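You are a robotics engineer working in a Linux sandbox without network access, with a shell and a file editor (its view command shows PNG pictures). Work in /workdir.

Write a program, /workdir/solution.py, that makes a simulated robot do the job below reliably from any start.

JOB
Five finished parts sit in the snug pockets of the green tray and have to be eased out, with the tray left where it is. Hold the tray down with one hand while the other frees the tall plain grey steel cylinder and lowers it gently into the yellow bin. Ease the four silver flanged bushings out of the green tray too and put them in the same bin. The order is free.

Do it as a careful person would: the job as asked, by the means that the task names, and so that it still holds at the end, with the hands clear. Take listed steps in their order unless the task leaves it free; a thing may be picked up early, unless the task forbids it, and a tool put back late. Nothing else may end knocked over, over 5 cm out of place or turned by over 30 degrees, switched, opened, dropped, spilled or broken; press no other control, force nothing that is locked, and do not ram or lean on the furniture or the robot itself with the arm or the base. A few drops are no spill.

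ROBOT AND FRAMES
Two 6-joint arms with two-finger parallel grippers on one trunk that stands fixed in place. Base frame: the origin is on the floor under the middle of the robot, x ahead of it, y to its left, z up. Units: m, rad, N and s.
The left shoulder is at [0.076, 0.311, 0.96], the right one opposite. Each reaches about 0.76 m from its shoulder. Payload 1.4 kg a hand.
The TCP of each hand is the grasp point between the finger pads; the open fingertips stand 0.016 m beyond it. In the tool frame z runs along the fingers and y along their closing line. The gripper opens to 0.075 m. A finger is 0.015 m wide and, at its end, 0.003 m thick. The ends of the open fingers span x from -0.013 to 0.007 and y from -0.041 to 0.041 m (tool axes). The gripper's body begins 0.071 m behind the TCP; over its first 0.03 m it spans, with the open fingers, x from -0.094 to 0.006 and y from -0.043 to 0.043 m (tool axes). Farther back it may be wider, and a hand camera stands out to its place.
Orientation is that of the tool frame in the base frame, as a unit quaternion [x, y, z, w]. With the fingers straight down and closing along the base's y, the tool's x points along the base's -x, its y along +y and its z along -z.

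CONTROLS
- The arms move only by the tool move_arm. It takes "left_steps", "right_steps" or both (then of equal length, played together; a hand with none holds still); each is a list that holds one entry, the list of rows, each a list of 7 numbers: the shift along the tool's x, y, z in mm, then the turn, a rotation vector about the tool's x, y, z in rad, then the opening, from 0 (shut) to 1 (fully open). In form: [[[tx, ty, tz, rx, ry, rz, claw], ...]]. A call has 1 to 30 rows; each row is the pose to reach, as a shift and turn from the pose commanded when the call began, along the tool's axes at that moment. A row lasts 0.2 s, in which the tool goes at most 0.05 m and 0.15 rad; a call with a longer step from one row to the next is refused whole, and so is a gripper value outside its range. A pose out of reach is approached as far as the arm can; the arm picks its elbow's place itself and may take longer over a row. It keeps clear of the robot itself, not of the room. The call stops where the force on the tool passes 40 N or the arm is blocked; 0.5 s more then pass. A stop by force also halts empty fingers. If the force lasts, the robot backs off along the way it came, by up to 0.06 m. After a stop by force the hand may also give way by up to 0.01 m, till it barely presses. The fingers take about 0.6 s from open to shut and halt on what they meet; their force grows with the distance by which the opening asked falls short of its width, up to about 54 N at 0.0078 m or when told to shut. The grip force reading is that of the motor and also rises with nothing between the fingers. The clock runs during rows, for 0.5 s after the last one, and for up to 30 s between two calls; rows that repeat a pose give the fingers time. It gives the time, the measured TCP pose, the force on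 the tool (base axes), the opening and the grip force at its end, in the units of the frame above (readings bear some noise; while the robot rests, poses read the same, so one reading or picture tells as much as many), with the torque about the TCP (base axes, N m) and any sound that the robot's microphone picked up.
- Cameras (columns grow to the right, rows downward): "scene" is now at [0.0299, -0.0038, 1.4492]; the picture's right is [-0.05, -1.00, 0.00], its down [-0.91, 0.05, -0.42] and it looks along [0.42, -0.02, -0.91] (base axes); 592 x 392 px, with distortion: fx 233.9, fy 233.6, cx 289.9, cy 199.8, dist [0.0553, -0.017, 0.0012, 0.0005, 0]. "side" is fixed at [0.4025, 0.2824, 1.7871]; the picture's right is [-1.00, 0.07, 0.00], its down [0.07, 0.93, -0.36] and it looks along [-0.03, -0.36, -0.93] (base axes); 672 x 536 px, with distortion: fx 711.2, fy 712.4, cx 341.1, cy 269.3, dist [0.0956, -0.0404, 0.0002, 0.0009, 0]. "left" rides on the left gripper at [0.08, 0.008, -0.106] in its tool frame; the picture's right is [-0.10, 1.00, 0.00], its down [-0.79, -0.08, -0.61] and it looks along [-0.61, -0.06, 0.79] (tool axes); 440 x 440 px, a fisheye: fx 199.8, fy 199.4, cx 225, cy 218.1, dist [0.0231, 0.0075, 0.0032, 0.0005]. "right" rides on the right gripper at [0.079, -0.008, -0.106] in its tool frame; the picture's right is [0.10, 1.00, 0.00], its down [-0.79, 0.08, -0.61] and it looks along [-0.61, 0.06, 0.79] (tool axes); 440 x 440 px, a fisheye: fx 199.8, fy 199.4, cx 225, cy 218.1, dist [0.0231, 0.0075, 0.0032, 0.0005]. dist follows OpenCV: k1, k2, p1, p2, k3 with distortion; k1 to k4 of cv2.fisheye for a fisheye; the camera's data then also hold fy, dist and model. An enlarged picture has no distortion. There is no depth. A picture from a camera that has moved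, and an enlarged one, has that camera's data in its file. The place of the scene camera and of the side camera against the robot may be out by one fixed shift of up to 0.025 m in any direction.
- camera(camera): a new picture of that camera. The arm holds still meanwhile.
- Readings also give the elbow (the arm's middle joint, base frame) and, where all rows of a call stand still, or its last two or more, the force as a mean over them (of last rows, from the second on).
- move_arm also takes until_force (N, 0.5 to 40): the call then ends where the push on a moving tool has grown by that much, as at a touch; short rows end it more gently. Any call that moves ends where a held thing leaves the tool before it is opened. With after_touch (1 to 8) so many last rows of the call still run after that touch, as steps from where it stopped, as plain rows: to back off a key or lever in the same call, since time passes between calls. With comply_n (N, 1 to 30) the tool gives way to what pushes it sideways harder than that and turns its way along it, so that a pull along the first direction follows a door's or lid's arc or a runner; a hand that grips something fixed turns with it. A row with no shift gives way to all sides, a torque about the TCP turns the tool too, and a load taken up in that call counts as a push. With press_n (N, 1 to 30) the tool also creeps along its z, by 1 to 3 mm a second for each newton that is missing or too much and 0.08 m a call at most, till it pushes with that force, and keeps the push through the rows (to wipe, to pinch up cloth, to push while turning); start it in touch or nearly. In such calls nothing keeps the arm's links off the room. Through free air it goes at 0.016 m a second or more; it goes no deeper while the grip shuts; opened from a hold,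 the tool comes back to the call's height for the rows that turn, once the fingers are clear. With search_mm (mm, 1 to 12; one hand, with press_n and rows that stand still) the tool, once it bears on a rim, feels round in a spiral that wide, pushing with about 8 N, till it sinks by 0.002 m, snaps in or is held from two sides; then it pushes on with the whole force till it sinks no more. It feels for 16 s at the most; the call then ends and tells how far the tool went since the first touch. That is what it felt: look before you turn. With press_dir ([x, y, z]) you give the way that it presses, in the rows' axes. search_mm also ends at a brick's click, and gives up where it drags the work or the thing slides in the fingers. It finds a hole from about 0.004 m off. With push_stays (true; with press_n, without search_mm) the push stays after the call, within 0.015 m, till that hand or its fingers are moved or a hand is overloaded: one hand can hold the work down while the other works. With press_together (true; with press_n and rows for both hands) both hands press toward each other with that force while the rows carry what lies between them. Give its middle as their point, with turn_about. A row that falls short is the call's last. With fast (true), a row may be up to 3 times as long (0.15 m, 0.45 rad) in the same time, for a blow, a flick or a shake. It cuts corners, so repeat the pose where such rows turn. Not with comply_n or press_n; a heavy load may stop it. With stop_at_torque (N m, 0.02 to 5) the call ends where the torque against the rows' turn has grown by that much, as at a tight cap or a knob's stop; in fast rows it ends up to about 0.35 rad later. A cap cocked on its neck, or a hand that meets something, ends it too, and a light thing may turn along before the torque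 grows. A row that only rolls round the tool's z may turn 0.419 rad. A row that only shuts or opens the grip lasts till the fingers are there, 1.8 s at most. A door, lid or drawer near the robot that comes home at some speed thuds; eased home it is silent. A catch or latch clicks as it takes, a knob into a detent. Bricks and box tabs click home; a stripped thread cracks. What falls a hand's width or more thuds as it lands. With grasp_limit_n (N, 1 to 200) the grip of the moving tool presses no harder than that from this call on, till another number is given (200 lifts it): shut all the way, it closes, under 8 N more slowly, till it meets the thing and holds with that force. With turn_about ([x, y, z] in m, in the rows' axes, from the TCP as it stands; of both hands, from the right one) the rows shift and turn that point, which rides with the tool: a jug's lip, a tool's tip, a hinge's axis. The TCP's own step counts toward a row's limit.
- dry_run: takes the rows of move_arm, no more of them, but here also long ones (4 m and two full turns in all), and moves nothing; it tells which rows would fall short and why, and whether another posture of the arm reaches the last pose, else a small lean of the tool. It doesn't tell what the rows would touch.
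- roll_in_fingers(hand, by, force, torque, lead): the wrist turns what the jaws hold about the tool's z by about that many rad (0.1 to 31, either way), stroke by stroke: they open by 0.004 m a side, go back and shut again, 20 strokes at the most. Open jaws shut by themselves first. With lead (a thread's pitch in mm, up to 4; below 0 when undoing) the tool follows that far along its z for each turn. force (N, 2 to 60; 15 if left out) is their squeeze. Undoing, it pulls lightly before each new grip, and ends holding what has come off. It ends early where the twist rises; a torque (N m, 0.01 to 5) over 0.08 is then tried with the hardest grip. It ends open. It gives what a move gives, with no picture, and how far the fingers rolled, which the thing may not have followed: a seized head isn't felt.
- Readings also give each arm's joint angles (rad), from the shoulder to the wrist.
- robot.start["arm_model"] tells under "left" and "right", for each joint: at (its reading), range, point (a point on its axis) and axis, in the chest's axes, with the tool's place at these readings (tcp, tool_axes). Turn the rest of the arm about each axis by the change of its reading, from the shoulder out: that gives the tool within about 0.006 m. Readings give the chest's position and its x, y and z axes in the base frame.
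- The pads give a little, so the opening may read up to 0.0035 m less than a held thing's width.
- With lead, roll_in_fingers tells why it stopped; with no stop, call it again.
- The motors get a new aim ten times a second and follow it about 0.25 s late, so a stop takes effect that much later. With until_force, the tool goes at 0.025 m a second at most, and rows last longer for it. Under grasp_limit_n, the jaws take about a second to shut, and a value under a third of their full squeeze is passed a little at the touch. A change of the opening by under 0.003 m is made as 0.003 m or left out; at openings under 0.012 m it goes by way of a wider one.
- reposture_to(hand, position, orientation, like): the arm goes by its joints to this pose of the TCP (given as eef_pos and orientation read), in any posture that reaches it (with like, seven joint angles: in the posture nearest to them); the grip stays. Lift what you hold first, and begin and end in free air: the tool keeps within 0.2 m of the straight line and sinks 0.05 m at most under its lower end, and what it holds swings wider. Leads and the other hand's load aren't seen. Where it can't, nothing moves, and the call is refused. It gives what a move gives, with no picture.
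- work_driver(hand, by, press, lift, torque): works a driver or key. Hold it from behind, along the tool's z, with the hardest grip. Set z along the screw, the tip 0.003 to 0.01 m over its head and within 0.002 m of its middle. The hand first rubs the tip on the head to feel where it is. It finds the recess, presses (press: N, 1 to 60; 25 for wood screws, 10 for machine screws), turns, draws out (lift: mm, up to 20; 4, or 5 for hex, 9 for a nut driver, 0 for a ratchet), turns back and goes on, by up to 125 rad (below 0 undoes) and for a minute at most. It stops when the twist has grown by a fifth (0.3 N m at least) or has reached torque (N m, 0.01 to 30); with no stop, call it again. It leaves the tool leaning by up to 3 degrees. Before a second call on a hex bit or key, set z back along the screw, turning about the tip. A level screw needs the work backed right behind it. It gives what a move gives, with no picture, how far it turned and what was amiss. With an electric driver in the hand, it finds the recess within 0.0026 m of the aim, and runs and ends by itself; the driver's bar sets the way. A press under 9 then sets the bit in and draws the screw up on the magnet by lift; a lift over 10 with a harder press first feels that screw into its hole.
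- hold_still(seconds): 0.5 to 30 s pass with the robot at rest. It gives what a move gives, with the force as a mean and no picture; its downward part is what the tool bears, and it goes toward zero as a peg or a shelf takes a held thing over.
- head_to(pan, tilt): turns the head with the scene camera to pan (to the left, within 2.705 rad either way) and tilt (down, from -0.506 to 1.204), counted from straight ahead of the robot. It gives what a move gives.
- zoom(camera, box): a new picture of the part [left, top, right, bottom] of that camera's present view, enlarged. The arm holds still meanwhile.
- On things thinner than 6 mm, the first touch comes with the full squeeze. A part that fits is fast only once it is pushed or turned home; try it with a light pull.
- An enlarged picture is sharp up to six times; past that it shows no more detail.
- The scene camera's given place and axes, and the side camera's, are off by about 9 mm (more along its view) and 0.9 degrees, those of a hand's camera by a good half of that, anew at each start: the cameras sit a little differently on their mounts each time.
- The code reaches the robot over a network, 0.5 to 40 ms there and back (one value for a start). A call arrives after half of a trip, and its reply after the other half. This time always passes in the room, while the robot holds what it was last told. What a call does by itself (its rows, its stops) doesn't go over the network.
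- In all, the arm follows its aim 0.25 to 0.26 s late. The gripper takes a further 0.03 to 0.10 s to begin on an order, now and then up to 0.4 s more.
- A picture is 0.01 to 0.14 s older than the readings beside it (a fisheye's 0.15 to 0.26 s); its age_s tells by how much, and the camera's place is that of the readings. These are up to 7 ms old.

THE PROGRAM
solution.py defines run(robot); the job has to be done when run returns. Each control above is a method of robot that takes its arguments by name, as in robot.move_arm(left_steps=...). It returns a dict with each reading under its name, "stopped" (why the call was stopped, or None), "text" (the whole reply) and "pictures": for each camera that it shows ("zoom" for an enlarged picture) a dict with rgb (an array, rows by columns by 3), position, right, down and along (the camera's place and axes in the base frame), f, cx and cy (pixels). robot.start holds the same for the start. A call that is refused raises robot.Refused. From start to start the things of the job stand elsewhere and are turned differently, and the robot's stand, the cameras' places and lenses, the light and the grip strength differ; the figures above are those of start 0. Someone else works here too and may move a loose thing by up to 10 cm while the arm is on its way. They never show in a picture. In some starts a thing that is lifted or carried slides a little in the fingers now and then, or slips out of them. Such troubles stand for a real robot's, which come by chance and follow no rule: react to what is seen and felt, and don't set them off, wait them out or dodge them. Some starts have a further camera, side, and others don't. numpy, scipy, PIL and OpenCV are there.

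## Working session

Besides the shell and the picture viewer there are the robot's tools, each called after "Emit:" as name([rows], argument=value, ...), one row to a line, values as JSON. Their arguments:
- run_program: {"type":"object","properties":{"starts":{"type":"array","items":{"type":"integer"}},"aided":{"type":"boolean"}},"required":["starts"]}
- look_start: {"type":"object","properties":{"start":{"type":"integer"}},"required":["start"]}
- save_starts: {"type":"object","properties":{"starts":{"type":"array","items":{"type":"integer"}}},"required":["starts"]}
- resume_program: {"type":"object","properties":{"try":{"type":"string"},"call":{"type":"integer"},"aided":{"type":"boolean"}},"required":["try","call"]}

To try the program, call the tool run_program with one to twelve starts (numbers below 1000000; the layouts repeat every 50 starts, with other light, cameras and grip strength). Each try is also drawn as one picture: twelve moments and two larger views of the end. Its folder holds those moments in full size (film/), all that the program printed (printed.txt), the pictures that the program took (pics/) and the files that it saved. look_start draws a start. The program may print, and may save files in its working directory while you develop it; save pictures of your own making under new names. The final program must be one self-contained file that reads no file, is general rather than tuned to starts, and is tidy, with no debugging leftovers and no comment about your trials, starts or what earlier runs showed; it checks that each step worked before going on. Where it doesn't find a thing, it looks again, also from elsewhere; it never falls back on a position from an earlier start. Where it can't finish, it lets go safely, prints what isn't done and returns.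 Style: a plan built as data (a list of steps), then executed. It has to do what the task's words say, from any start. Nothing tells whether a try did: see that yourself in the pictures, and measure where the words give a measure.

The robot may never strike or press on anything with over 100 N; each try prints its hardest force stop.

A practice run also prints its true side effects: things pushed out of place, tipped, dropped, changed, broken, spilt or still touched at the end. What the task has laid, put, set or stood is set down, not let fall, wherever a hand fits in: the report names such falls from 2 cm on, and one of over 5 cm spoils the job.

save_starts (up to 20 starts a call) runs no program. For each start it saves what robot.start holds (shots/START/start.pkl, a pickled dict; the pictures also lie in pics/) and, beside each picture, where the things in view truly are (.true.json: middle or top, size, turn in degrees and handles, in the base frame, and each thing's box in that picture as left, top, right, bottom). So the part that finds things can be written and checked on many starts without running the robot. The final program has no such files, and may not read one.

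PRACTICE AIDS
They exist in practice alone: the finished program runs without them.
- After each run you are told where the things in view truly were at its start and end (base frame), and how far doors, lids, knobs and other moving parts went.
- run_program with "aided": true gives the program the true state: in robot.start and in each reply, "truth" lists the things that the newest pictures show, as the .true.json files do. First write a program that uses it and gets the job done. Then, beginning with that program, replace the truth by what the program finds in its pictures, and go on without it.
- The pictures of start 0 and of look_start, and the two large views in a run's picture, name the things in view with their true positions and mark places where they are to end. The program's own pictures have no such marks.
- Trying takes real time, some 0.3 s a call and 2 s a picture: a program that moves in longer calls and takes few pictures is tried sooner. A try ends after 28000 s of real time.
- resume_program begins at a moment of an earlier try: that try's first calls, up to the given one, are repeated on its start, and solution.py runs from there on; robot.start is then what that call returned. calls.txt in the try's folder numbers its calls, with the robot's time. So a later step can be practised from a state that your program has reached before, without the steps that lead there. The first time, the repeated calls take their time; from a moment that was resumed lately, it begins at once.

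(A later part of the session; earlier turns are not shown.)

```bash
cd /workdir/src && cat p4_plan.py
```

```text
# ------------------------------------------------------------------ choosing poses and ways

class Setback(Exception):
    """A step did not work out."""


# A tool pose for work at a spot, both in the frame of a thing. The hand comes down from rise above
# it, with its fingers that far open; margin is the least by which it clears things and its own limits.
Stance = namedtuple("Stance", "hand thing form rise opening load spot pose tilt cost margin", defaults=[0.0])
TILTS = np.radians([-20, -10, 0, 10, 20, 30, 40, 48, 55])
PRESS = 6.0       # N with which the tray is held down
RELAY_COST, NO_ROOM = 5.0, 12.0
BIN_SPOTS = lattice(np.arange(-2, 3) * 0.0205, np.arange(-5, 6) * 0.0165, [FLOOR])
PLATFORM = block(frame(), (-0.2, -0.47, 0.82), (0.16, 0.47, 0.885), margin=0.008)
LEVER = np.array([0.5, 0.5, 0.35, 0.24, 0.17, 0.08])   # m that the hand goes for a radian of each joint


def cheapest(stances, key):
    best = {}
    for stance in stances:
        if key(stance) not in best or stance.cost < best[key(stance)].cost:
            best[key(stance)] = stance
    return best


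def fields(stances, *names):
    return [np.array([getattr(stance, name) for stance in stances]) for name in names]


def grasp(stance):
    return stance.hand, stance.tilt


def spot_of(stance):
    return tuple(stance.spot)


def crowding(apart, form, neighbour):
    """Cost of two parts resting so far apart; only the flanges of bushings may overlap."""
    overlap = form.radius + neighbour.radius + 0.005 - apart
    return np.where(overlap > 0.0085 * (form is neighbour is UPRIGHT[BUSHING]), NO_ROOM, 300 * overlap.clip(0))


@functools.cache
def packings(count):
    """The sets of spots on which so many bushings fit into the bin, and the crowding of each set."""
    pairs = crowding(cdist(BIN_SPOTS, BIN_SPOTS), UPRIGHT[BUSHING], UPRIGHT[BUSHING])
    sets, costs = np.zeros((1, 0), int), np.zeros(1)
    for _ in range(count):
        costs = costs[:, None] + pairs[sets].sum(1)
        row, more = np.nonzero((costs < NO_ROOM) & (np.arange(len(pairs)) > sets.max(1, initial=-1)[:, None]))
        sets, costs = np.c_[sets[row], more], costs[row, more]
    return sets, costs


def grip_pose(form, heading, tilt, sideways=0.0):
    """The tool's pose in the frame under a part."""
    axes = turn(vec(np.cos(heading) * sideways, np.sin(heading) * sideways, 0)) @ attitude(heading, tilt)
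    return frame(vec(0, 0, form.tips + 0.009 * np.cos(tilt) + 0.008 * np.sin(tilt)) - axes @ PINCH, axes)


def stretch(a, b):
    return np.linspace(a, b, 2 + int(norm((b - a) * LEVER) / 0.01))


def explore(ends, targets, free):
    """Some free trail of joint angles between two ends, by growing a tree from each toward the targets; or None."""
    def grow(tree, target):
        trail = tree[norm(([known[-1] for known in tree] - target) * LEVER, axis=1).argmin()]
        line = stretch(trail[-1], target)
        while len(line) > 1 and not (clear := free(stretch(line[0], line[-1]))).all():
            line = line[:max(1, min(clear.argmin(), len(line)) - 1)]
        tree.append(trail + [line[-1]])
        return np.array_equal(line[-1], target)

    trees = [[[end]] for end in ends]
    for target, (first, second) in itertools.product([ends[0], *targets], (trees, trees[::-1])):
        grow(first, target)
        if grow(second, first[-1][-1]):
            return trees[0][-1] + trees[1][-1][-2::-1]
    return None


def shortest(nodes, lengths, free):
    """The corners of the shortest free way from the first node to the second."""
    @functools.cache
    def passable(a, b):
        return free(stretch(nodes[a], nodes[b])).all()

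    while (onward := dijkstra(lengths, indices=1, return_predecessors=True)[1])[0] >= 0:
        trail = [0]
        while trail[-1] != 1:
            trail.append(onward[trail[-1]])
        blocked = [(a, b) for a, b in itertools.pairwise(trail) if not passable(a, b)]
        if not blocked:
            return nodes[trail[1:]]
        for a, b in blocked:
            lengths[a, b] = lengths[b, a] = 0
    raise Setback("every way is blocked")


class Planner:
    """Finds stances and ways that the arms reach without touching anything."""

    def __init__(self, belief, arms, parts):
        self.belief, self.arms, self.parts = belief, arms, parts
        self.fences, self.shunned, self.dice = [PLATFORM], [], np.random.default_rng(0)
        self.bench_spots = np.zeros((0, 3))

    def support(self, name):
        return self.belief.tool(name, self.arms[name].joints) if name in SIDE else self.belief.thing(name)

    def place(self, part):
        """A part's middle and axis in the room."""
        return carry(self.support(part.on), part.middle), self.support(part.on)[:3, :3] @ part.axis

    def transfer(self, part, on):
        middle, axis = self.place(part)
        part.on, part.middle, part.axis = on, carry(inv(self.support(on)), middle), axis @ self.support(on)[:3, :3]

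    def lay(self, part, middle, axis):
        """Notes where in the room a part has been found."""
        part.on, part.middle, part.axis, part.lost = "bench", carry(inv(self.support("bench")), middle), axis, False
        for name, half in (("tray", TRAY / 2 + 0.01), ("bin", BIN / 2)):
            if (np.abs(carry(inv(self.support(name)), middle)) < half)[:2].all():
                self.transfer(part, name)

    def envelopes(self, part, margin=0.0):
        """Upright cylinders round the drums of a part."""
        middle, axis = self.place(part)
        level, upright = norm(axis[:2]), abs(axis[2])
        for radius, low, high in part.kind.drums:
            length = (high - low) / 2
            half = UP * (length * upright + radius * level)
            yield block(frame(middle + axis * (low + length)), -half, half, margin + 0.003,
                        min(radius + length * level, math.hypot(radius, length)))

    def fence_off_background(self):
        """Keeps the arms out of the unsurveyed room behind the tray."""
        tray = self.belief.thing("tray")
        behind = -np.sign(carry(inv(tray), np.zeros(3))[1])
        toward_bin = np.sign((inv(tray) @ self.belief.thing("bin"))[0, 3])
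        self.fences = [PLATFORM, block(tray, (-0.6 * toward_bin, 0.17 * behind, 0), (0.03 * toward_bin, 0.6 * behind, 1))]

    def solids(self, without=None, margin=0.0, walls=True):
        tray, box = self.belief.thing("tray"), self.belief.thing("bin")
        out = [block(self.belief.thing("bench"), (-2, -2, -1), (2, 2, 0))] + self.fences
        x, y, z = TRAY * [0.5, 0.5, 1]
        if walls:
            out += [block(tray, (i * PITCH - WALL / 2, -y, 0), (i * PITCH + WALL / 2, y, z), margin) for i in range(-2, 3)]
            out += [block(tray, (-x, i * PITCH - WALL / 2, 0), (x, i * PITCH + WALL / 2, z), margin) for i in range(-1, 2)]
        out += [block(box, low, high) for low, high in BIN_WALLS]
        resting = [part for part in self.parts if part is not without and part.on not in SIDE]
        return out + [solid for part in resting for solid in self.envelopes(part, margin)]

    def room(self, hand, q, gap, solids, laden=False, other=False):
        """Clearance of each row of joint angles from each solid and, last, from the other arm."""
        centres, radii = self.belief.balls(hand, q, gap)
        radii = radii + 0.006 * (radii > 0.011)
        part = self.arms[hand].part
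        if laden and part:
            form = UPRIGHT[part.kind]
            centres = np.concatenate([centres, carry(self.belief.tool(hand, np.atleast_2d(q)), [part.middle])], 1)
            radii = np.r_[radii, math.hypot(form.radius, form.height / 2)]
        gaps = [(distance(solid, centres) - radii).min(1) for solid in solids]
        if other:
            partner = self.arms[OTHER[hand]]
            gaps.append(self.apart(centres, radii, *self.belief.balls(OTHER[hand], partner.joints, partner.gap)))
        return np.array(gaps).T

    @staticmethod
    def apart(centres, radii, other_centres, other_radii):
        between = cdist(centres.reshape(-1, 3), other_centres.reshape(-1, 3)) - np.tile(other_radii, len(other_centres))
        return (between.min(1).reshape(centres.shape[:2]) - radii).min(1) - 0.006

    def descent(self, stance):
        """Joint angles from above a stance down to it."""
        pose = self.belief.thing(stance.thing) @ stance.pose
        return np.array([self.belief.joints(stance.hand, raised(pose, height))
                         for height in np.linspace(stance.rise, 0, 2 + int(stance.rise / 0.06))])

    def rank(self, batch, solids):
        """The stances of a batch (a Stance of arrays) that the hand can come down to, best first."""
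        q = self.descent(batch)
        play = np.minimum(q - JOINT_LOW, JOINT_HIGH - q).min(0)
        costs = batch.cost + np.exp(-play.clip(0) / 0.15).sum(1) + 0.3 * q[-1, :, 4] ** 2 + 0.1 * q[-1, :, 5] ** 2
        margins = (play * [0.1, 0.1, 0.04, 0.1, 0.1, 0.1]).min(1)
        keep = np.flatnonzero(margins > -0.002)
        room = np.full((len(keep), 1), np.inf)
        for level in q[::-1]:
            room = np.minimum(room, self.room(batch.hand, level[keep], batch.opening, solids))
            keep, room = keep[room.min(1) > -0.002], room[room.min(1) > -0.002]
        lead = batch.load * compliance(batch.hand, q[-1, keep])[1]
        costs = costs[keep] + np.exp(-room / 0.006).sum(1) + 2 * (lead / RESTING_LEAD) ** 6
        margins = np.min([margins[keep], room.min(1), (MOST_LEAD - lead) / 2], axis=0)
        poses = batch.pose[keep]
        if batch.thing != "bin":
            to_bin = inv(self.belief.thing("bin")) @ self.belief.thing(batch.thing)
            for height in (0.025, batch.rise):
                eyes = (to_bin @ raised(poses, height) @ self.arms[batch.hand].mount)[:, :3, 3]
                costs += hits_bin(eyes, carry(to_bin, batch.spot[keep]))
        for failed in self.shunned:
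            if (failed.hand, failed.thing) == (batch.hand, batch.thing):
                costs += 3 * (norm((poses - failed.pose)[:, :3] * [1, 1, 1, 15], axis=(1, 2)) < 0.5)
        return [Stance(*batch[:6], batch.spot[keep[i]], poses[i], batch.tilt[keep[i]], costs[i], margins[i])
                for i in np.argsort(costs)]

    def bearing(self, hand, thing, spots):
        """Heading from the arm's base to each spot, in the thing's frame."""
        away = spots - carry(inv(self.belief.thing(thing)), arm_base(hand))
        return np.arctan2(away[..., 1], away[..., 0])

    def grips(self, hand, part, form, thing, feet):
        """Stances in which a hand grips a part that rests on one of these frames of the tray or the bench."""
        if form.lying:
            index, heading, tilt, sideways = lattice(range(len(feet)), [0, np.pi], TILTS, np.linspace(-0.6, 0.6, 7)).T
        else:
            index, heading, tilt, sideways = lattice(range(len(feet)), np.radians(range(-110, 111, 10)), TILTS, [0]).T
        feet = feet[index.astype(int)]
        spots = feet[:, :3, 3]
        poses = feet @ grip_pose(form, heading + (0 if form.lying else self.bearing(hand, thing, spots)), tilt, sideways)
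        costs = 1.5 * np.arccos(-poses[:, 2, 2].clip(-1, 1)) ** 2 + 5 * poses[:, 2, 1] ** 2
        opening = FULL_OPENING if thing == "bench" else form.opening + 0.008 * (not part.seated)
        return self.rank(Stance(hand, thing, form, 0.065, opening, part.kind.weight, spots, poses, tilt, costs), self.solids(part))

    def bin_crowding(self, form):
        return sum((crowding(norm((BIN_SPOTS - part.middle)[:, :2], axis=1), form, part.footing()[0])
                    for part in self.parts if part.on == "bin"), np.zeros(len(BIN_SPOTS)))

    def bin_stances(self, hand, kind, form):
        """Stances over the free spots of the bin's floor and over its bushings, some of them leaning sideways."""
        spots = BIN_SPOTS[self.bin_crowding(form) < NO_ROOM]
        alike = [part.middle for part in self.parts if part.on == "bin" and part.footing()[0] is form is UPRIGHT[BUSHING]]
        spots = np.vstack([spots, *(m + UP * form.height / 2 for m in alike if (norm(alike - m, axis=1) < 0.035).sum() == 1)])
        leans = [0] if form is UPRIGHT[CYLINDER] else [-0.36, -0.18, 0, 0.18, 0.36]
        index, heading, tilt, sideways = lattice(range(len(spots)), np.radians(range(0, 360, 15)), TILTS, leans).T
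        spots = spots[index.astype(int)]
        poses = frame(spots + vec(0, 0, 0.02 * np.abs(sideways))) @ grip_pose(form, heading, tilt, sideways)
        return self.rank(Stance(hand, "bin", form, BIN[2] + 0.02, form.opening, kind.weight, spots, poses, tilt, 0), self.solids())

    def touchdowns(self, stances, tilt):
        """The best of these stances, shifted so that a part gripped at this tilt settles on the spot when let go."""
        form = stances[0].form
        spots, poses, costs = fields(stances, "spot", "pose", "cost")
        feet = poses @ inv(grip_pose(form, 0, tilt))
        up = feet[:, :3, 2]
        lean = np.arcsin(np.abs(feet[:, 2, 0])) if form.lying else np.arccos(up[:, 2].clip(-1, 1))
        foot = spots + form.radius * (unit(up * [1, 1, 0]) * (1 - np.cos(lean))[:, None] + vec(0, 0, np.sin(lean)))
        head = carry(self.belief.thing("bin"), foot + 0.7 * form.height * up)
        solids = self.solids()
        fits = (lean < form.lean) & (np.min([distance(solid, head) for solid in solids], axis=0) > 0.52 * form.width)
        extra = 6 * (lean / form.lean) ** 2
        best = np.flatnonzero(fits)[np.argsort((costs + extra)[fits])[:150]]
        poses = frame(foot - feet[:, :3, 3]) @ poses
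        return self.rank(stances[0]._replace(spot=spots[best], pose=poses[best], tilt=tilt + 0 * best, cost=extra[best]), solids)

    def awkwardness(self, hand, part, tilts):
        """How ill these tilts suit the grips that a hand has on a part."""
        form, foot = part.footing()
        options = {grip.tilt for grip in self.grips(hand, part, form, part.on, foot[None]) if grip.margin > 0}
        return (12 * (tilts[:, None] - list(options)) ** 2).min(1, initial=RELAY_COST + 2)

    def packing_costs(self, form, waiting):
        """For each spot of the bin, how crowded it is and how much a part there hinders those that wait."""
        later = UPRIGHT[BUSHING]
        columns = [block(self.belief.thing("bin"), spot, spot + UP * form.height, 0.005, form.width / 2) for spot in BIN_SPOTS]
        costs = np.full((len(BIN_SPOTS),) * 2, NO_ROOM)
        for hand in SIDE:
            stances = [s for s in self.bin_stances(hand, BUSHING, later) if s.margin > 0.002]
            if stances and waiting:
                spots, poses, tilts, own = fields(stances, "spot", "pose", "tilt", "cost")
                room = self.room(hand, self.belief.joints(hand, self.belief.thing("bin") @ poses), later.opening, columns)
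                own = own + 12 * poses[:, 2, 1] ** 2 + np.mean([self.awkwardness(hand, part, tilts) for part in waiting], 0)
                np.minimum.at(costs, cdist(spots, BIN_SPOTS).argmin(1), own[:, None] + NO_ROOM * (room < 0))
        costs += self.bin_crowding(later)[:, None] + crowding(cdist(BIN_SPOTS, BIN_SPOTS), form, later)
        sets, among = packings(len(waiting))
        totals = np.array([(column[sets].sum(1) + among).min() for column in costs.clip(max=NO_ROOM).T])
        return dict(zip(map(tuple, BIN_SPOTS), totals - totals.min() + self.bin_crowding(form)))

    def bin_goals(self, part, form):
        """Stances in the bin for each hand and tilt of grip."""
        def packed(stances):
            return [s._replace(cost=s.cost + packing.get(spot_of(s), NO_ROOM)) for s in stances]

        packing = self.packing_costs(form, [p for p in self.parts if p is not part and p.on != "bin"])
        goals = []
        for hand in SIDE:
            stances = packed(self.bin_stances(hand, part.kind, form))
            goals += [goal for tilt in TILTS if stances for goal in packed(self.touchdowns(stances, tilt))]
        return goals

    def bench_stances(self, part, form):
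        """Stances of both hands over the free spots of the bench and the crossings of the tray's walls."""
        def clear(spots, solids):
            gaps = [distance(solid, carry(bench, spots)) for solid in solids]
            return spots[np.min(gaps, axis=0, initial=1) + np.zeros(len(spots)) > form.radius + 0.018]

        bench = self.belief.thing("bench")
        spots = clear(self.bench_spots, [block(self.belief.thing(name), -size / 2, size / 2) for name, size in (("tray", TRAY), ("bin", BIN))])
        if not form.lying:
            spots = np.vstack([spots, carry(inv(bench) @ self.belief.thing("tray"), lattice([-PITCH, 0, PITCH], [0], TRAY[2:]))])
        spots = clear(spots, [solid for p in self.parts if p.on in ("bench", "tray") and p is not part for solid in self.envelopes(p)])
        turns = turn(vec(0, 0, np.radians(range(0, 180 if form.lying else 1, 30))))
        return [s for hand in SIDE for s in self.grips(hand, part, form, "bench", frame(spots[:, None], turns).reshape(-1, 4, 4))]

    def destinations(self, part, form, margin):
        """For each hand and tilt of grip, where to take the part: to the bin, or first to the bench."""
        in_bin, on_bench = self.bin_goals(part, form), self.bench_stances(part, form)
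        sure = cheapest([s for s in in_bin if s.margin > margin + 0.003], grasp)
        onward = cheapest([s._replace(cost=s.cost + sure[grasp(s)].cost) for s in on_bench
                           if s.margin > margin + 0.005 and grasp(s) in sure], spot_of)
        relays = [s._replace(cost=s.cost + onward[spot_of(s)].cost + RELAY_COST + 3 * (s.spot[2] > FLOOR))
                  for s in on_bench if spot_of(s) in onward]
        return cheapest([s for s in in_bin + relays if s.margin > margin], grasp)

    def holds(self, hand):
        """Stances in which the shut fingers stand in an empty pocket or, at arm's length, lie on its near wall."""
        taken = [part.middle[:2] for part in self.parts if part.on == "tray"]
        spots = POCKETS[cdist(POCKETS[:, :2], taken).min(1) > 0.04]
        index, heading, tilt, roll = lattice(range(len(spots)), np.radians(range(-70, 71, 10)),
                                             np.radians([0, 15, 25, 35, 45, 52, 58, 65]), np.radians([-90, -50, 0, 50, 90])).T
        spots = spots[index.astype(int)]
        heading = heading + self.bearing(hand, "tray", spots)
        axes, ahead = attitude(heading, tilt, roll), vec(np.cos(heading), np.sin(heading), 0)
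        on_floor = spots + 0.006 * ahead * np.tan(tilt)[:, None]
        on_wall = spots - 0.018 * ahead / np.abs(ahead).max(1, keepdims=True) + UP * (TRAY[2] - FLOOR - 0.004)
        holds = []
        for tips, extra, walls in ((on_floor, 0, True), (on_wall, np.where(tilt > 0.85, 3, np.inf), False)):
            batch = Stance(hand, "tray", None, 0.06, 0.0, PRESS, spots, frame(tips - axes @ FINGERTIP, axes), tilt, 1.5 * tilt ** 2 + extra)
            holds += [s for s in self.rank(batch, self.solids(margin=0.005, walls=walls)) if s.margin > 0 and s.cost < np.inf]
        if holds and self.arms[hand].load < 0:
            holds.append(self.arms[hand].stance._replace(cost=min(hold.cost for hold in holds) - 1.5))
        return holds

    def hold_beside(self, grip, holds):
        """The best of these holds that leaves room for the gripping hand, or None."""
        hand = OTHER[grip.hand]
        q = self.belief.joints(hand, self.belief.thing("tray") @ np.array([hold.pose for hold in holds]))
        room = self.apart(*self.belief.balls(hand, q, 0.0), *self.belief.balls(grip.hand, self.descent(grip), 0.06)) - 0.012
        costs = np.where(room > 0, [hold.cost for hold in holds] + 2 * np.exp(-np.abs(room) / 0.012), np.inf)
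        return holds[costs.argmin()]._replace(cost=costs.min()) if np.isfinite(costs.min()) else None

    def route(self, part):
        """The best hold on the tray (None for a part on the bench), grip and destination; None if there is no way."""
        form, foot = part.footing()
        goals = self.destinations(part, form, 0.0)
        options = []
        for hand in SIDE:
            grips = [g for g in self.grips(hand, part, form, part.on, foot[None]) if g.margin > 0 and grasp(g) in goals]
            grips.sort(key=lambda g: g.cost + goals[grasp(g)].cost)
            holds = self.holds(OTHER[hand]) if grips and part.on == "tray" else []
            least = min((hold.cost for hold in holds), default=0)
            for grip in grips:
                goal = goals[grasp(grip)]
                if any(option[0] < grip.cost + goal.cost + least for option in options):
                    break
                hold = self.hold_beside(grip, holds) if holds else None
                if hold or part.on != "tray":
                    options.append((grip.cost + goal.cost + (hold.cost if hold else 0), hold, grip, goal))
        return min(options, key=lambda option: option[0])[1:] if options else None

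    def crowded(self, stance):
        """Whether the other arm, as it stands, is in the way of a stance."""
        return self.room(stance.hand, self.descent(stance), stance.opening, [], laden=True, other=True).min() < 0.02

    def viewpoints(self, hand, point, height):
        """Joint angles from which the hand's camera overlooks a point from at least this height, best first."""
        heading, tilt, heights = lattice(np.radians([0, -35, 35]), np.radians([-15, 0, 15, 30, 45]), height + np.arange(3) * 0.05).T
        axes = attitude(heading + self.bearing(hand, "bench", point), tilt)
        spots = np.tile(point * [1, 1, 0], (len(tilt), 1))
        poses = frame(spots - axes[:, :, 2] * (heights / np.cos(tilt))[:, None], axes)
        solids = [solid if solid is PLATFORM else solid._replace(margin=0.03) for solid in self.solids()]
        stances = self.rank(Stance(hand, "bench", None, 0.0, FULL_OPENING, 0.0, spots, poses, tilt, tilt + 5 * heights), solids)
        return [self.descent(s)[0] for s in stances if s.margin > 0 and not self.crowded(s)]

    def low_near_bin(self, hand, q):
        """Whether the arm would be where the bin could stand if someone shifted it."""
        zone = block(self.belief.thing("bin"), BIN * [-0.5, -0.5, 0], BIN * [0.5, 0.5, 0.98], rounding=0.11)
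        return self.room(hand, q, self.arms[hand].gap, [zone], laden=True)[:, 0] < 0

    def way(self, hand, goal):
        """Corners of a short way through free air to these joint angles."""
        def free(q):
            needed = np.minimum(margin, (end_room - 0.003 + 0.12 * cdist(q * LEVER, ends * LEVER)[..., None]).min(1))
            return (self.room(hand, q, arm.gap, solids, laden=True, other=True) > needed).all(1)

        arm, solids, dice = self.arms[hand], self.solids(), self.dice
        ends = np.array([arm.joints, goal])
        end_room = self.room(hand, ends, arm.gap, solids, laden=True, other=True)
        near = dice.choice(ends, 500)
        shifts = dice.random((500, 1)) * (dice.normal(0.1 * UP, 0.08, (500, 3)) - 0.15 * vec(np.cos(near[:, 0]), np.sin(near[:, 0]), 0))
        targets = angles(hand, frame(shifts) @ chain(hand, near)[0]) + dice.random((500, 1)) ** 2 * dice.normal(0, 0.5, (500, 6))
        for margin in (0.03, 0.02, 0.008):
            if trail := explore(ends, targets.clip(JOINT_LOW, JOINT_HIGH), free):
                along = np.vstack([stretch(a, b) for a, b in itertools.pairwise(trail)])
                above = angles(hand, raised(chain(hand, ends)[0][:, None], np.array([0.04, 0.08, 0.12])))
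                q = np.vstack([along[::8], dice.choice(along, 40) + dice.normal(0, 0.15, (40, 6)), targets[:30], *above])
                nodes = np.vstack([ends, *trail[1:-1], q[in_range(q) & free(q)]])
                low = self.low_near_bin(hand, nodes)
                return shortest(nodes, cdist(nodes * LEVER, nodes * LEVER) * (1 + 2 * (low | low[:, None])) + 0.04, free)
        raise Setback(f"the {hand} arm finds no free way")
```

```bash
cd /workdir/src && cat p5_work.py; cat debug.py drops.py ed.py
```

```text
# ------------------------------------------------------------------ moving and looking

BRISK, STEADY, GENTLE, EASING = 0.035, 0.012, 0.004, 0.0025   # m a row
FINGER_BOX = [115, 125, 335, 345]                             # the fingers in a hand's picture
HEAD_POSES = [(-0.05, 1.05), (0.4, 1.1), (-0.5, 1.05), (0.0, 0.8)]


def rest_pose(hand, wide=False):
    side = SIDE[hand]
    return frame([0.07, 0.53 * side, 1.03] if wide else [0.2, 0.46 * side, 1.02], attitude((1.5 if wide else 0.8) * side, 0))


def square(middle, half):
    return middle + lattice([-half, half], [-half, half], [0.03])


def travel_length(a, b):
    step = offset(a, b)
    return max(norm(step[:3]), 0.3 * norm(step[3:]), 1e-6)


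class Body:
    """Drives the arms and takes pictures, and keeps the belief up to date."""

    def __init__(self, robot):
        self.robot, self.belief, self.parts = robot, Belief(), []
        self.arms = {hand: Arm() for hand in SIDE}
        self.planner = Planner(self.belief, self.arms, self.parts)
        self.overview, self.attempted, self.astray = None, None, False
        self.note(robot.start)
        for hand, arm in self.arms.items():
            arm.aim = chain(hand, arm.joints)[0]
            arm.mount = inv(arm.aim) @ Picture(hand, robot.start["pictures"][hand]).pose

    def note(self, reply):
        for hand, arm in self.arms.items():
            if f"{hand}_eef_pos" in reply:
                axes = Rotation.from_quat(reply[f"{hand}_orientation"]).as_matrix()
                arm.joints, arm.gap = angles(hand, frame(reply[f"{hand}_eef_pos"], axes)), reply[f"{hand}_finger_gap"]

    def call(self, control, **arguments):
        try:
            reply = getattr(self.robot, control)(**arguments)
        except self.robot.Refused as refusal:
            raise Setback(f"{control} was refused: {refusal}") from refusal
        self.note(reply)
        return reply

    def tool(self, hand):
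        return self.belief.tool(hand, self.arms[hand].joints)

    def reposture(self, hand, pose):
        """Commands a pose outright, after which the rows of move_arm count from it."""
        self.call("reposture_to", hand=hand, position=pose[:3, 3].tolist(),
                  orientation=Rotation.from_matrix(pose[:3, :3]).as_quat().tolist())
        self.arms[hand].aim = pose

    def command(self, hand, poses):
        """Plays commanded poses, one a row, and checks that the arm got there with what it held."""
        arm = self.arms[hand]
        rows = [[*(offset(arm.aim, pose) * [1000, 1000, 1000, 1, 1, 1]).tolist(), arm.opening / FULL_OPENING] for pose in poses]
        reply = self.call("move_arm", **{f"{hand}_steps": [rows]})
        arm.aim, part = poses[-1], arm.part
        trouble = reply["stopped"] or next((key for key in reply if "out of reach" in key), None)
        if trouble:
            self.settle()
        if part and arm.gap < 0.01:
            self.planner.transfer(part, "bench")
            part.lost, arm.part, arm.load, self.attempted = True, None, 0.0, None
            raise Setback(f"the {part.kind.name} slipped out of the {hand} hand")
        if trouble:
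            raise Setback(f"the {hand} arm stopped short: {trouble}")

    def settle(self):
        """After a stop, which resets what both arms were told, tells them to stay where they are."""
        for hand, arm in self.arms.items():
            arm.load = max(arm.load, 0.0) * (arm.gap > 0.01)
            self.reposture(hand, chain(hand, resting_aim(hand, arm.joints, arm.load))[0])

    def drive(self, hand, corners, pace):
        """Moves through joint angles, leading the soft joints by what load and friction take away."""
        arm = self.arms[hand]
        track = [arm.joints]
        for corner in corners:
            line = chain(hand, np.linspace(track[-1], corner, 9))[0]
            rows = math.ceil(8 * max(itertools.starmap(travel_length, itertools.pairwise(line))) / pace)
            share = np.r_[0.3, 0.65, np.ones(rows), 0.65, 0.3] if pace > STEADY else np.ones(rows)
            track += list(track[-1] + (corner - track[-1]) * (share.cumsum() / share.sum())[:, None])
        self.belief.doubt(hand, np.array([0.004] * 3 + [0.012] * 3 + [0.002] * 3) * min(1.0, 0.15 + norm(track[-1] - track[0])))
        track, direction = np.array(track[1:]), np.clip(np.diff(track, axis=0) / 0.0006, -1, 1)
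        sag = arm.load * compliance(hand, track)[0]
        aims = track - sag + (STICTION + LOAD_FRICTION * np.abs(sag)) * direction
        for rows in np.array_split(range(len(track)), math.ceil(len(track) / 21)):
            onset = min(8, math.ceil(travel_length(arm.aim, chain(hand, aims[rows[0]])[0]) / max(pace, 0.014)))
            q = np.vstack([np.linspace(angles(hand, arm.aim), aims[rows[0]], onset + 1)[1:-1], aims[rows], aims[rows[-1]],
                           resting_aim(hand, track[rows[-1]], arm.load)])
            q[:, 2] = q[:, 2].clip(BEND + 0.15)
            self.command(hand, chain(hand, q)[0])

    def slide(self, hand, pose, pace):
        """Moves the tool along a straight line to its true pose."""
        start = self.tool(hand)
        step = offset(start, pose)
        shares = np.linspace(0, 1, 2 + int(norm(step[:3]) / 0.02))[1:]
        corners = self.belief.joints(hand, np.array([start @ nudge(step * share) for share in shares]))
        self.drive(hand, corners.clip(JOINT_LOW - [0, 0, 0.15, 0.05, 0.1, 0.05], JOINT_HIGH + 0.05), pace)

    def travel(self, hand, joints, wary=True):
        """Goes through free air, and looks round before it dips below the bin's rim."""
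        arm = self.arms[hand]
        corners = self.planner.way(hand, joints)
        dips = np.flatnonzero(np.diff(1 * self.planner.low_near_bin(hand, np.vstack([arm.joints, corners]))) > 0)
        for number, leg in enumerate(np.split(corners, dips)):
            if number and wary:
                self.watch()
            if len(leg):
                self.drive(hand, leg, BRISK * (0.7 if arm.part else 1))

    def bear(self, hand, load):
        """Takes up this weight where the fingers stand or, below zero, presses straight down."""
        self.arms[hand].load = load
        self.drive(hand, [self.arms[hand].joints], GENTLE)

    def rise(self, hand):
        """Takes a hand straight up from where it came down."""
        arm = self.arms[hand]
        if arm.stance:
            top = (self.belief.thing(arm.stance.thing) @ arm.stance.pose)[2, 3] + arm.stance.rise
            arm.load = max(arm.load, 0.0)
            self.slide(hand, raised(self.tool(hand), max(0, top - self.tool(hand)[2, 3])), STEADY)
            arm.stance = None

    def park(self, hand):
        self.rise(hand)
        joints = angles(hand, rest_pose(hand))
        if norm(joints - self.arms[hand].joints) > 0.1:
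            self.travel(hand, joints, wary=False)

    def clear_hands(self):
        for hand in sorted(SIDE, key=lambda hand: self.arms[hand].load < 0):
            self.park(hand)

    def set_fingers(self, hand, opening, rows=1):
        arm = self.arms[hand]
        if opening != arm.opening:
            arm.opening = opening
            self.command(hand, np.array([arm.aim] * rows))

    def picture(self, camera, box=None):
        reply = self.call("zoom", camera=camera, box=box) if box else self.call("camera", camera=camera)
        picture = Picture(camera, reply["pictures"]["zoom" if box else camera])
        if camera in self.arms:
            arm = self.arms[camera]
            picture.joints, picture.mount, picture.gap = arm.joints, arm.mount, arm.gap
        covers = [self.belief.balls(hand, arm.joints, arm.gap) for hand, arm in self.arms.items()]
        centres, radii = [c[0] for c, _ in covers], [r + 0.003 for _, r in covers]
        for part in self.parts:
            if part.on != "bin" and not part.lost:
                (middle, axis), form = self.planner.place(part), UPRIGHT[part.kind]
                centres.append([middle + axis * form.height * share for share in (-0.1, 0.25)])
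                radii.append([form.width * 0.55] * 2)
        centres, radii = carry(inv(self.belief.camera(picture)), np.vstack(centres)), np.concatenate(radii)
        apart = norm(centres, axis=1) > radii + 0.03
        picture.screens = centres[apart], radii[apart]
        return picture

    def close_up(self, picture, points, border=6):
        """An enlarged picture of these points of the room."""
        pixels = picture.pixels(carry(inv(self.belief.camera(picture)), points))
        limit = np.array(picture.rgb.shape[1::-1])
        box = np.r_[(pixels.min(0) - border).clip(0, limit - 20), (pixels.max(0) + border).clip(20, limit)]
        return self.picture(picture.camera, box.astype(int).tolist())

    def expected(self, picture, name):
        return inv(self.belief.camera(picture)) @ self.belief.thing(name)

    def observe(self, picture, name):
        """Learns from the tray or the bin in a picture; tells whether it was seen."""
        expected = self.expected(picture, name)
        near = [expected] + guesses(picture, name, expected, 0.03, np.radians([-5, 0, 5]), 1)
        sighting = sight(picture, name, near, least=20, share=0.72)
        if sighting and self.belief.learn(picture, name, sighting, gate=60):
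            return True
        sighting = sight(picture, name, near + guesses(picture, name, expected, 0.125, np.radians(range(-40, 41, 8)), 5))
        return bool(sighting) and (self.belief.learn(picture, name, sighting, gate=60)
                                   or self.belief.learn_moved(picture, name, sighting))

    def look(self, camera, *names):
        """Looks for these things; gives the names of those seen, and fails if one has been moved."""
        if camera == "scene":
            picture = self.close_up(self.overview, np.vstack([square(self.belief.thing(name)[:3, 3], 0.19) for name in names]))
        else:
            picture = self.picture(camera)
        self.belief.moved.clear()
        seen = {name for name in names if self.observe(picture, name)}
        if self.belief.moved:
            raise Setback(f"the {self.belief.moved.pop()} has been moved")
        if "bin" in set(names) - seen and bin_missing(picture, self.expected(picture, "bin")):
            self.astray = True
            raise Setback("the bin is not where it was")
        return seen

    def watch(self):
        """Makes sure, by whichever camera sees them, that tray and bin still stand where they did."""
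        any("bin" in self.look(camera, "tray", "bin") for camera in ("scene", "right", "left"))


# ------------------------------------------------------------------ finding the things

class Surveyor(Body):
    def __init__(self, robot):
        super().__init__(robot)
        self.finger_views, self.tray_views = {}, []

    def fold_back(self):
        """Raises the hands from where they stand and parks them, with pictures of the fingers on the way."""
        for hand, arm in self.arms.items():
            self.drive(hand, [np.where([0, 1, 1, 1, 0, 0], angles(hand, rest_pose(hand)), arm.joints)], BRISK)
            self.finger_views[hand] = [self.picture(hand, FINGER_BOX)]
            self.reposture(hand, rest_pose(hand))
            self.finger_views[hand].append(self.picture(hand, FINGER_BOX))

    def find_from_head(self, name):
        """Searches the whole bench for the tray or the bin; gives an enlarged picture of it, or None."""
        middle = self.expected(self.overview, "bench") @ frame([0.4, 0, 0])
        guess = self.belief.camera(self.overview) @ guesses(self.overview, name, middle, 0.55, np.radians(range(0, 180, 10)), 1)[0]
        view = self.close_up(self.overview, square(guess[:3, 3], 0.18))
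        poses = guesses(view, name, inv(self.belief.camera(view)) @ guess, 0.06, np.radians(range(0, 180, 4)), 4)
        sighting = sight(view, name, poses + [pose @ frame(rotation=turn(UP * np.pi)) for pose in poses if name == "bin"])
        if sighting and name == "tray" and (inv(self.expected(view, name)) @ sighting.pose)[0, 0] < 0:
            sighting = sight(view, name, [sighting.pose @ frame(rotation=turn(UP * np.pi))])
        return view if sighting and self.belief.learn_moved(view, name, sighting) else None

    def find_things(self):
        """Finds tray and bin with the head's camera, turning the head and drawing the arms back if need be."""
        for attempt, (pan, tilt) in enumerate(HEAD_POSES):
            for hand, arm in self.arms.items():
                if attempt == 1 and not arm.part:
                    self.reposture(hand, rest_pose(hand, wide=True))
            self.call("head_to", pan=pan, tilt=tilt)
            self.belief.doubt("scene", [0.005] * 6)
            self.overview = self.picture("scene")
            views = [self.find_from_head(name) for name in ("tray", "bin")]
            if all(views):
                self.tray_views, self.astray = views[:1], False
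                self.planner.fence_off_background()
                self.find_bench_spots()
                return
        raise Setback("the tray and the bin are not both in sight")

    def find_bench_spots(self):
        """Bare spots of the bench beside and behind the tray, where a part can wait."""
        tray = self.belief.thing("tray")
        behind = -np.sign(carry(inv(tray), np.zeros(3))[1])
        bin_at = (inv(tray) @ self.belief.thing("bin"))[0, 3]
        spots = carry(tray, lattice(np.arange(-0.1, abs(bin_at), 0.025) * np.sign(bin_at), np.arange(-0.05, 0.11, 0.025) * behind, [0]))
        patches = carry(inv(self.belief.camera(self.overview)), spots[:, None] + disc(0.045))
        self.planner.bench_spots = spots[bare(self.overview, patches)] * [1, 1, 0]

    def overlook(self, hand, name):
        """Takes a hand over the tray or the bin; gives a picture in which it has seen that, or None."""
        arm, views = self.arms[hand], self.finger_views[hand]
        for joints in self.planner.viewpoints(hand, self.belief.thing(name)[:3, 3], 0.2)[:7:3]:
            self.travel(hand, joints)
            if len(views) < 3:
                views.append(self.picture(hand, FINGER_BOX))
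                arm.mount = camera_mount(views, arm.mount)
            picture = self.picture(hand)
            if self.observe(picture, name):
                return picture
        return None

    def inspect(self):
        """Lets each hand look at tray and bin to learn its own errors, and finds what is in which pocket."""
        for hand in SIDE:
            for name in sorted(LOOKS, key=lambda name: norm(self.belief.thing(name)[:3, 3] - arm_base(hand))):
                picture = self.overlook(hand, name)
                self.tray_views += [picture] if picture and name == "tray" else []
            self.park(hand)
        cylinder, bushings = pocket_contents([(view, self.expected(view, "tray")) for view in self.tray_views])
        if len(bushings) != 4:
            self.astray = True
            raise Setback(f"{len(bushings)} bushings are seen in the tray")
< truncated lines 284-304 >
...anner.place(other)[0] for other in self.parts if other is not part]
        for tile in sorted(lattice(*[[-0.18, 0, 0.18]] * 2, [0]), key=norm):
            picture = self.close_up(self.overview, square(last + tile, 0.14))
            view = picture, self.belief.camera(picture)
            middles = last + tile + lattice(*[np.linspace(-0.1, 0.1, 101)] * 2, [0.025])
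            middles = middles[cdist(middles, others).min(1) > 0.025]
            hunches = [refine_part([view], part.kind, *guess, 0.002 * np.eye(3), 0.2) for guess in part_guesses(view, part.kind, middles, 8)]
            score, middle, axis = max(hunches, key=lambda hunch: hunch[0])
            if score < 0.3:
                continue
            views = [view, *self.hand_views(middle)]
            depths = np.vstack([0.003 * np.eye(3), 0.01 * unit(middle - view[1][:3, 3])])
            score, middle, axis = max((refine_part(views, part.kind, m, a, depths, 0.25) for _, m, a in hunches if norm(m - middle) < 0.04),
                                      key=lambda fit: fit[0])
            if score > 0.3:
                return self.planner.lay(part, middle, axis)
        raise Setback(f"the {part.kind.name} is not to be seen")


# ------------------------------------------------------------------ the steps of the job

class Worker(Surveyor):
    def goal(self, stance, height=0.0):
        return raised(self.belief.thing(stance.thing) @ stance.pose, height)

    def come_down(self, stance, heights):
        """Brings a hand over its stance and lowers it by stages, correcting by sight at each."""
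        hand, landmarks = stance.hand, ["bin"] if stance.thing == "bin" else ["tray", "bin"]
        self.attempted = stance
        self.travel(hand, self.belief.joints(hand, self.goal(stance, stance.rise)))
        self.watch()
        if not any(self.look(hand, name) for name in landmarks):
            raise Setback(f"the {hand} hand does not see the {landmarks[0]}")
        self.slide(hand, self.goal(stance, stance.rise), STEADY)
        self.arms[hand].stance = stance
        self.belief.doubt("tray", np.array([0.0007, 0.0007, 0.005]) * (stance.thing == "tray"))
        for height in heights:
            self.slide(hand, self.goal(stance, height), STEADY)
            any(self.look(hand, name) for name in landmarks)
            if norm((self.tool(hand) - self.goal(stance))[:2, 3]) > 0.002:
                self.slide(hand, self.goal(stance, height), GENTLE)

    def hold_tray(self, stance):
        hand = stance.hand
        self.rise(hand)
        self.set_fingers(hand, 0.0)
        self.come_down(stance, [0.02])
        self.slide(hand, self.goal(stance), GENTLE)
        self.bear(hand, -PRESS / 2)
        self.bear(hand, -PRESS)
        if abs(self.tool(hand) - self.goal(stance))[2, 3] > 0.007:
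            self.rise(hand)
            raise Setback(f"the {hand} hand does not bear on the tray")

    def pick(self, part, stance):
        hand, arm, form = stance.hand, self.arms[stance.hand], stance.form
        self.rise(hand)
        self.set_fingers(hand, stance.opening)
        self.come_down(stance, [form.height - form.tips + 0.008])
        self.slide(hand, self.goal(stance), GENTLE)
        if norm((self.tool(hand) - self.goal(stance))[:3, 3]) > 0.0015:
            self.slide(hand, self.goal(stance), GENTLE)
        self.set_fingers(hand, 0.0, rows=3)
        if abs(arm.gap - form.width) > 0.005:
            part.lost = not part.seated
            self.set_fingers(hand, stance.opening, rows=3)
            raise Setback(f"the {hand} hand missed the {part.kind.name}")
        self.planner.transfer(part, hand)
        arm.part, arm.grip, arm.load, part.seated = part, stance, part.kind.weight, False
        self.slide(hand, raised(self.tool(hand), 0.024), EASING)
        self.rise(hand)

    def release(self, stance):
        """Lowers the part in hand till it is felt to rest, lets go and rises."""
        hand, arm, form = stance.hand, self.arms[stance.hand], stance.form
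        arm.stance, lags = stance, []
        for height in [0.014, *np.arange(0.004, -0.022, -0.004)]:
            self.slide(hand, self.goal(stance, height), EASING)
            lags.append((self.tool(hand) - self.goal(stance, height))[2, 3])
            if lags[-1] > max(min(lags), 0) + 0.0035:
                break
        else:
            raise Setback(f"the {hand} hand feels nothing under the part")
        self.bear(hand, 0.0)
        part, arm.part = arm.part, None
        self.planner.transfer(part, stance.thing)
        aside = (inv(self.belief.thing(stance.thing)) @ self.tool(hand) - stance.pose)[:3, 3] * [1, 1, 0]
        part.middle, part.axis = stance.spot + aside + UP * form.height / 2, unit(part.axis * ([1, 1, 0] if form.lying else UP))
        self.set_fingers(hand, form.opening, rows=3)
        self.rise(hand)

    def take_next(self):
        """Picks up the handiest part; from the tray, while the other hand holds that down."""
        def urgency(part):
            return part.seated, part.kind is BUSHING, norm(self.planner.place(part)[0] - self.belief.thing("bin")[:3, 3])

        self.watch()
        for part in sorted((part for part in self.parts if part.on != "bin"), key=urgency):
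            if route := self.planner.route(part):
                break
        else:
            raise Setback("no hand can take a part on toward the bin")
        hold, grip, _ = route
        helper = self.arms[OTHER[grip.hand]]
        if not hold:
            self.park(OTHER[grip.hand])
        elif not (helper.load < 0 and helper.stance.pose is hold.pose):
            self.park(grip.hand)
            self.hold_tray(hold)
        self.pick(part, grip)

    def set_down(self, hand):
        """Puts the part in a hand into the bin, or on the bench if it cannot get there in this grip."""
        part, grip = self.arms[hand].part, self.arms[hand].grip
        self.watch()
        goal = (self.planner.destinations(part, grip.form, 0.0).get(grasp(grip))
                or self.planner.destinations(part, grip.form, -0.002).get(grasp(grip))
                or cheapest(self.planner.bench_stances(part, grip.form), grasp).get(grasp(grip), grip))
        if goal.thing == "bench" or self.planner.crowded(goal):
            self.park(OTHER[hand])
        self.come_down(goal, [0.08, 0.028] if goal.thing == "bin" else [0.028])
        self.release(goal)

    def deliver(self, count):
        """Works on till so many parts are in the bin."""
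        for _ in range(8):
            for part in self.parts:
                if part.on in SIDE:
                    self.set_down(part.on)
                if part.lost:
                    self.locate(part)
            if sum(part.on == "bin" for part in self.parts) >= count:
                return
            self.take_next()
        raise Setback("the part gets no nearer to the bin")

    def recover(self, failures):
        """Lifts every hand that was on its way down; if that has not helped, surveys the bench anew."""
        self.planner.shunned += [self.attempted] if self.attempted and not (self.belief.moved or self.astray) else []
        self.attempted = None
        for hand, arm in self.arms.items():
            if arm.load >= 0:
                self.rise(hand)
        if self.astray or (self.parts and failures % 3 == 0):
            self.clear_hands()
            self.find_things()

    def give_up(self):
        """Puts back what is held and takes the hands clear."""
        for hand, arm in self.arms.items():
            if arm.part:
                with contextlib.suppress(Setback):
                    self.rise(hand)
                    self.travel(hand, self.planner.descent(arm.grip)[0], wary=False)
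                    self.release(arm.grip)
        for hand in SIDE:
            with contextlib.suppress(Setback):
                self.park(hand)


Step = namedtuple("Step", "title action arguments")
ATTEMPTS = 8


def make_plan():
    return [Step("fold the arms back", Worker.fold_back, ()),
            Step("find the tray and the bin", Worker.find_things, ()),
            Step("find the parts in the tray", Worker.inspect, ()),
            *[Step(f"put part {n} of 5 into the bin", Worker.deliver, (n,)) for n in range(1, 6)],
            Step("take the hands clear", Worker.clear_hands, ())]


def carry_out(worker, step):
    """Tries a step till it works; tells whether it did."""
    for failures in range(ATTEMPTS):
        try:
            if failures:
                worker.recover(failures)
            step.action(worker, *step.arguments)
            return True
        except Setback as setback:
            print(f"{step.title}: {setback}")
    return False


def run(robot):
    worker, plan = Worker(robot), make_plan()
    for number, step in enumerate(plan):
        if not carry_out(worker, step):
            worker.give_up()
            print("Not done:", "; ".join(step.title for step in plan[number:]))
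            for part in worker.parts:
                if part.on != "bin":
                    print(f"A {part.kind.name} is not in the bin.")
            return
    print("All five parts are in the bin.")


# ---- DEBUG
import pickle, time, traceback, copy
np.set_printoptions(precision=1, suppress=True, linewidth=220)
LOG, CALLS, SEEN = [], [], []
def D(*a): LOG.append(f"{len(CALLS):3d} " + " ".join(str(x) for x in a))
def wrap(cls, name):
    def deco(f):
        old = getattr(cls, name); setattr(cls, name, lambda self, *a, **k: f(old, self, *a, **k))
    return deco
@wrap(Body, "call")
def _(old, s, control, **k):
    r = old(s, control, **k); CALLS.append((control, "", k, r))
    if r.get("stopped") or any("reach" in x for x in r) or "sound" in r["text"] or "heard" in r["text"]: D("!!", r["text"][:1500] if r.get("stopped") else [(a, b) for a, b in r.items() if not a.startswith(("left_", "right_", "text", "pict", "chest", "head", "truth"))])
    if "truth" in r and control in ("camera", "zoom"):
        now = {}
        for t in r["truth"]:
            if t["name"] in ("steel blank", "flanged bushing", "parts bin") or t["name"] == "pocket tray" and t["size"][1] > .1:
                key = (t["name"][:3], tuple(t["centre"]), t.get("yaw") if t["name"][0] == "p" else None, t.get("tilt"))
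                if key not in s.__dict__.setdefault("_t", set()): s._t.add(key); D("   TRUTH", key)
    return r
@wrap(Body, "slide")
def _(old, s, hand, pose, pace):
    old(s, hand, pose, pace); r = CALLS[-1][3]
    D("  slide", hand, "z %.1f" % ((pose[2, 3] - s.belief.thing("bench")[2, 3]) * 1000), "err", (s.tool(hand)[:3, 3] - pose[:3, 3]) * 1000, "defl", ((angles(hand, s.arms[hand].aim) - s.arms[hand].joints) * 1000).round(), "F", r[hand + "_contact_force"], "gap", s.arms[hand].gap)
@wrap(Body, "travel")
def _(old, s, hand, q, **k):
    old(s, hand, q, **k); D(" travel", hand, "t", CALLS[-1][3]["t"], "err", (s.tool(hand)[:3, 3] - s.belief.tool(hand, q)[:3, 3]) * 1000, "gap", s.arms[hand].gap)
@wrap(Belief, "learn")
def _(old, s, picture, name, sighting, **k):
    c0 = inv(s.thing(name)) @ s.camera(picture); t0 = s.thing(name); ok = old(s, picture, name, sighting, **k); c1 = inv(s.thing(name)) @ s.camera(picture)
    m = inv(picture.mount) if picture.mount is not None else np.eye(4)
    D("   learn", picture.camera, name, ok, sighting.matched, "%.2f" % sighting.share, "news", ((inv(sighting.pose) @ m)[:3, 3] - (c0 @ m)[:3, 3]) * 1000, "left", ((inv(sighting.pose) @ m)[:3, 3] - (c1 @ m)[:3, 3]) * 1000, "thing", (s.thing(name)[:3, 3] - t0[:3, 3]) * 1000)
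    return ok
@wrap(Body, "observe")
def _(old, s, picture, name, *a, **k):
    e = s.expected(picture, name); ok = old(s, picture, name, *a, **k)
    if not ok: D("   NOT SEEN", picture.camera, name)
    SEEN.append(dict(call=picture.n, name=name, ok=ok, before=e, after=s.expected(picture, name), screens=picture.screens, world=s.belief.camera(picture), mount=picture.mount, bench=s.belief.thing("bench"),
                     parts=[(p.kind.name, p.on, *s.planner.place(p)) for p in s.parts]))
    return ok
@wrap(Body, "picture")
def _(old, s, *a, **k):
    p = old(s, *a, **k); p.n = len(CALLS); return p
@wrap(Planner, "route")
def _(old, s, part, *a):
    t0 = time.process_time(); out = old(s, part, *a)
    D("ROUTE", part.kind.name, part.on, *[f"| {x.hand} {x.thing} {x.spot * 1000} tilt {np.degrees(x.tilt):.0f} side {np.degrees(x.pose[2, 1]):.0f} cost {x.cost:.1f}" for x in out or [] if x], "%.1fs" % (time.process_time() - t0))
    return out
@wrap(Worker, "release")
def _(old, s, x):
    p = s.arms[x.hand].part; old(s, x)
    D("PUT", p.kind.name, f"{x.hand} {x.thing} {x.spot * 1000} tilt {np.degrees(x.tilt):.0f} lean {np.degrees(np.arccos(min(1, (x.pose @ inv(grip_pose(x.form, 0, x.tilt)))[2, 2]))):.0f} cost {x.cost:.1f} margin {x.margin * 1000:.1f} believed", p.middle * 1000)
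LOC = []
_refine = refine_part
def refine_part(views, *a):
    out = _refine(views, *a); D("   refine", len(views), "%.2f" % out[0], out[1] * 1000, (out[2] * 100).round())
    if not LOC or LOC[-1]["views"][-1][0] != views[-1][0].n:
        s = WORKER[0]; LOC.append(dict(views=[(p.n, c, p.screens) for p, c in views], kind=a[0].name, tray=s.belief.thing("tray"), bin=s.belief.thing("bin"), parts=[(p.kind.name, p.on, *s.planner.place(p), p.lost) for p in s.parts]))
    return out
WORKER = []
@wrap(Body, "__init__")
def _(old, s, r): old(s, r); WORKER.append(s)
@wrap(Planner, "lay")
def _(old, s, p, m, a): old(s, p, m, a); D("FOUND", p.kind.name, p.on, m * 1000, p.middle * 1000, "tilt %.0f" % np.degrees(np.arccos(a[2])), "tray", s.belief.thing("tray")[:3, 3] * 1000)
_init = Setback.__init__
def _i(s, *a): D("SETBACK", *a); _init(s, *a)
Setback.__init__ = _i
_run = run
def run(robot):
    try: _run(robot)
    except Exception: D(traceback.format_exc()); print(traceback.format_exc()[-200:])
    open("dbg.txt", "w").write("\n".join(LOG) + "\n"); pickle.dump((robot.start, CALLS), open("log.pkl", "wb")); pickle.dump(SEEN, open("seen.pkl", "wb")); pickle.dump(LOC, open("loc.pkl", "wb"))

DICE = np.random.default_rng(); DROPS = {}
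@wrap(Worker, "pick")
def _(old, s, part, x):
    old(s, part, x); DROPS[part] = n = DROPS.get(part, 0) + 1
    if n == 1 or n == 2 and DICE.random() < .3:
        h = x.hand; d = DICE.normal(0, .012 if DICE.random() < .5 else .03, 3) * [1, 1, 0]
        T = frame(d) @ s.tool(h)
        if s.planner.room(h, s.belief.joints(h, T), .06, s.planner.solids(), True, True).min() > .005 and in_range(s.belief.joints(h, T)): s.slide(h, T, STEADY)
        D("INJECT"); s.set_fingers(h, x.form.opening, 3); s.slide(h, raised(s.tool(h), .03), STEADY); s.set_fingers(h, 0.0, 3)
def sub(f,*pairs):
    s=open('/workdir/src/'+f).read()
    for a,b in pairs:
        assert s.count(a)==1,(f,a,s.count(a))
        s=s.replace(a,b)
    open('/workdir/src/'+f,'w').write(s)
def between(f,a,b,new):
    s=open('/workdir/src/'+f).read(); i=s.index(a); j=s.index(b,i) if b else len(s)
    open('/workdir/src/'+f,'w').write(s[:i]+new+s[j:])
```

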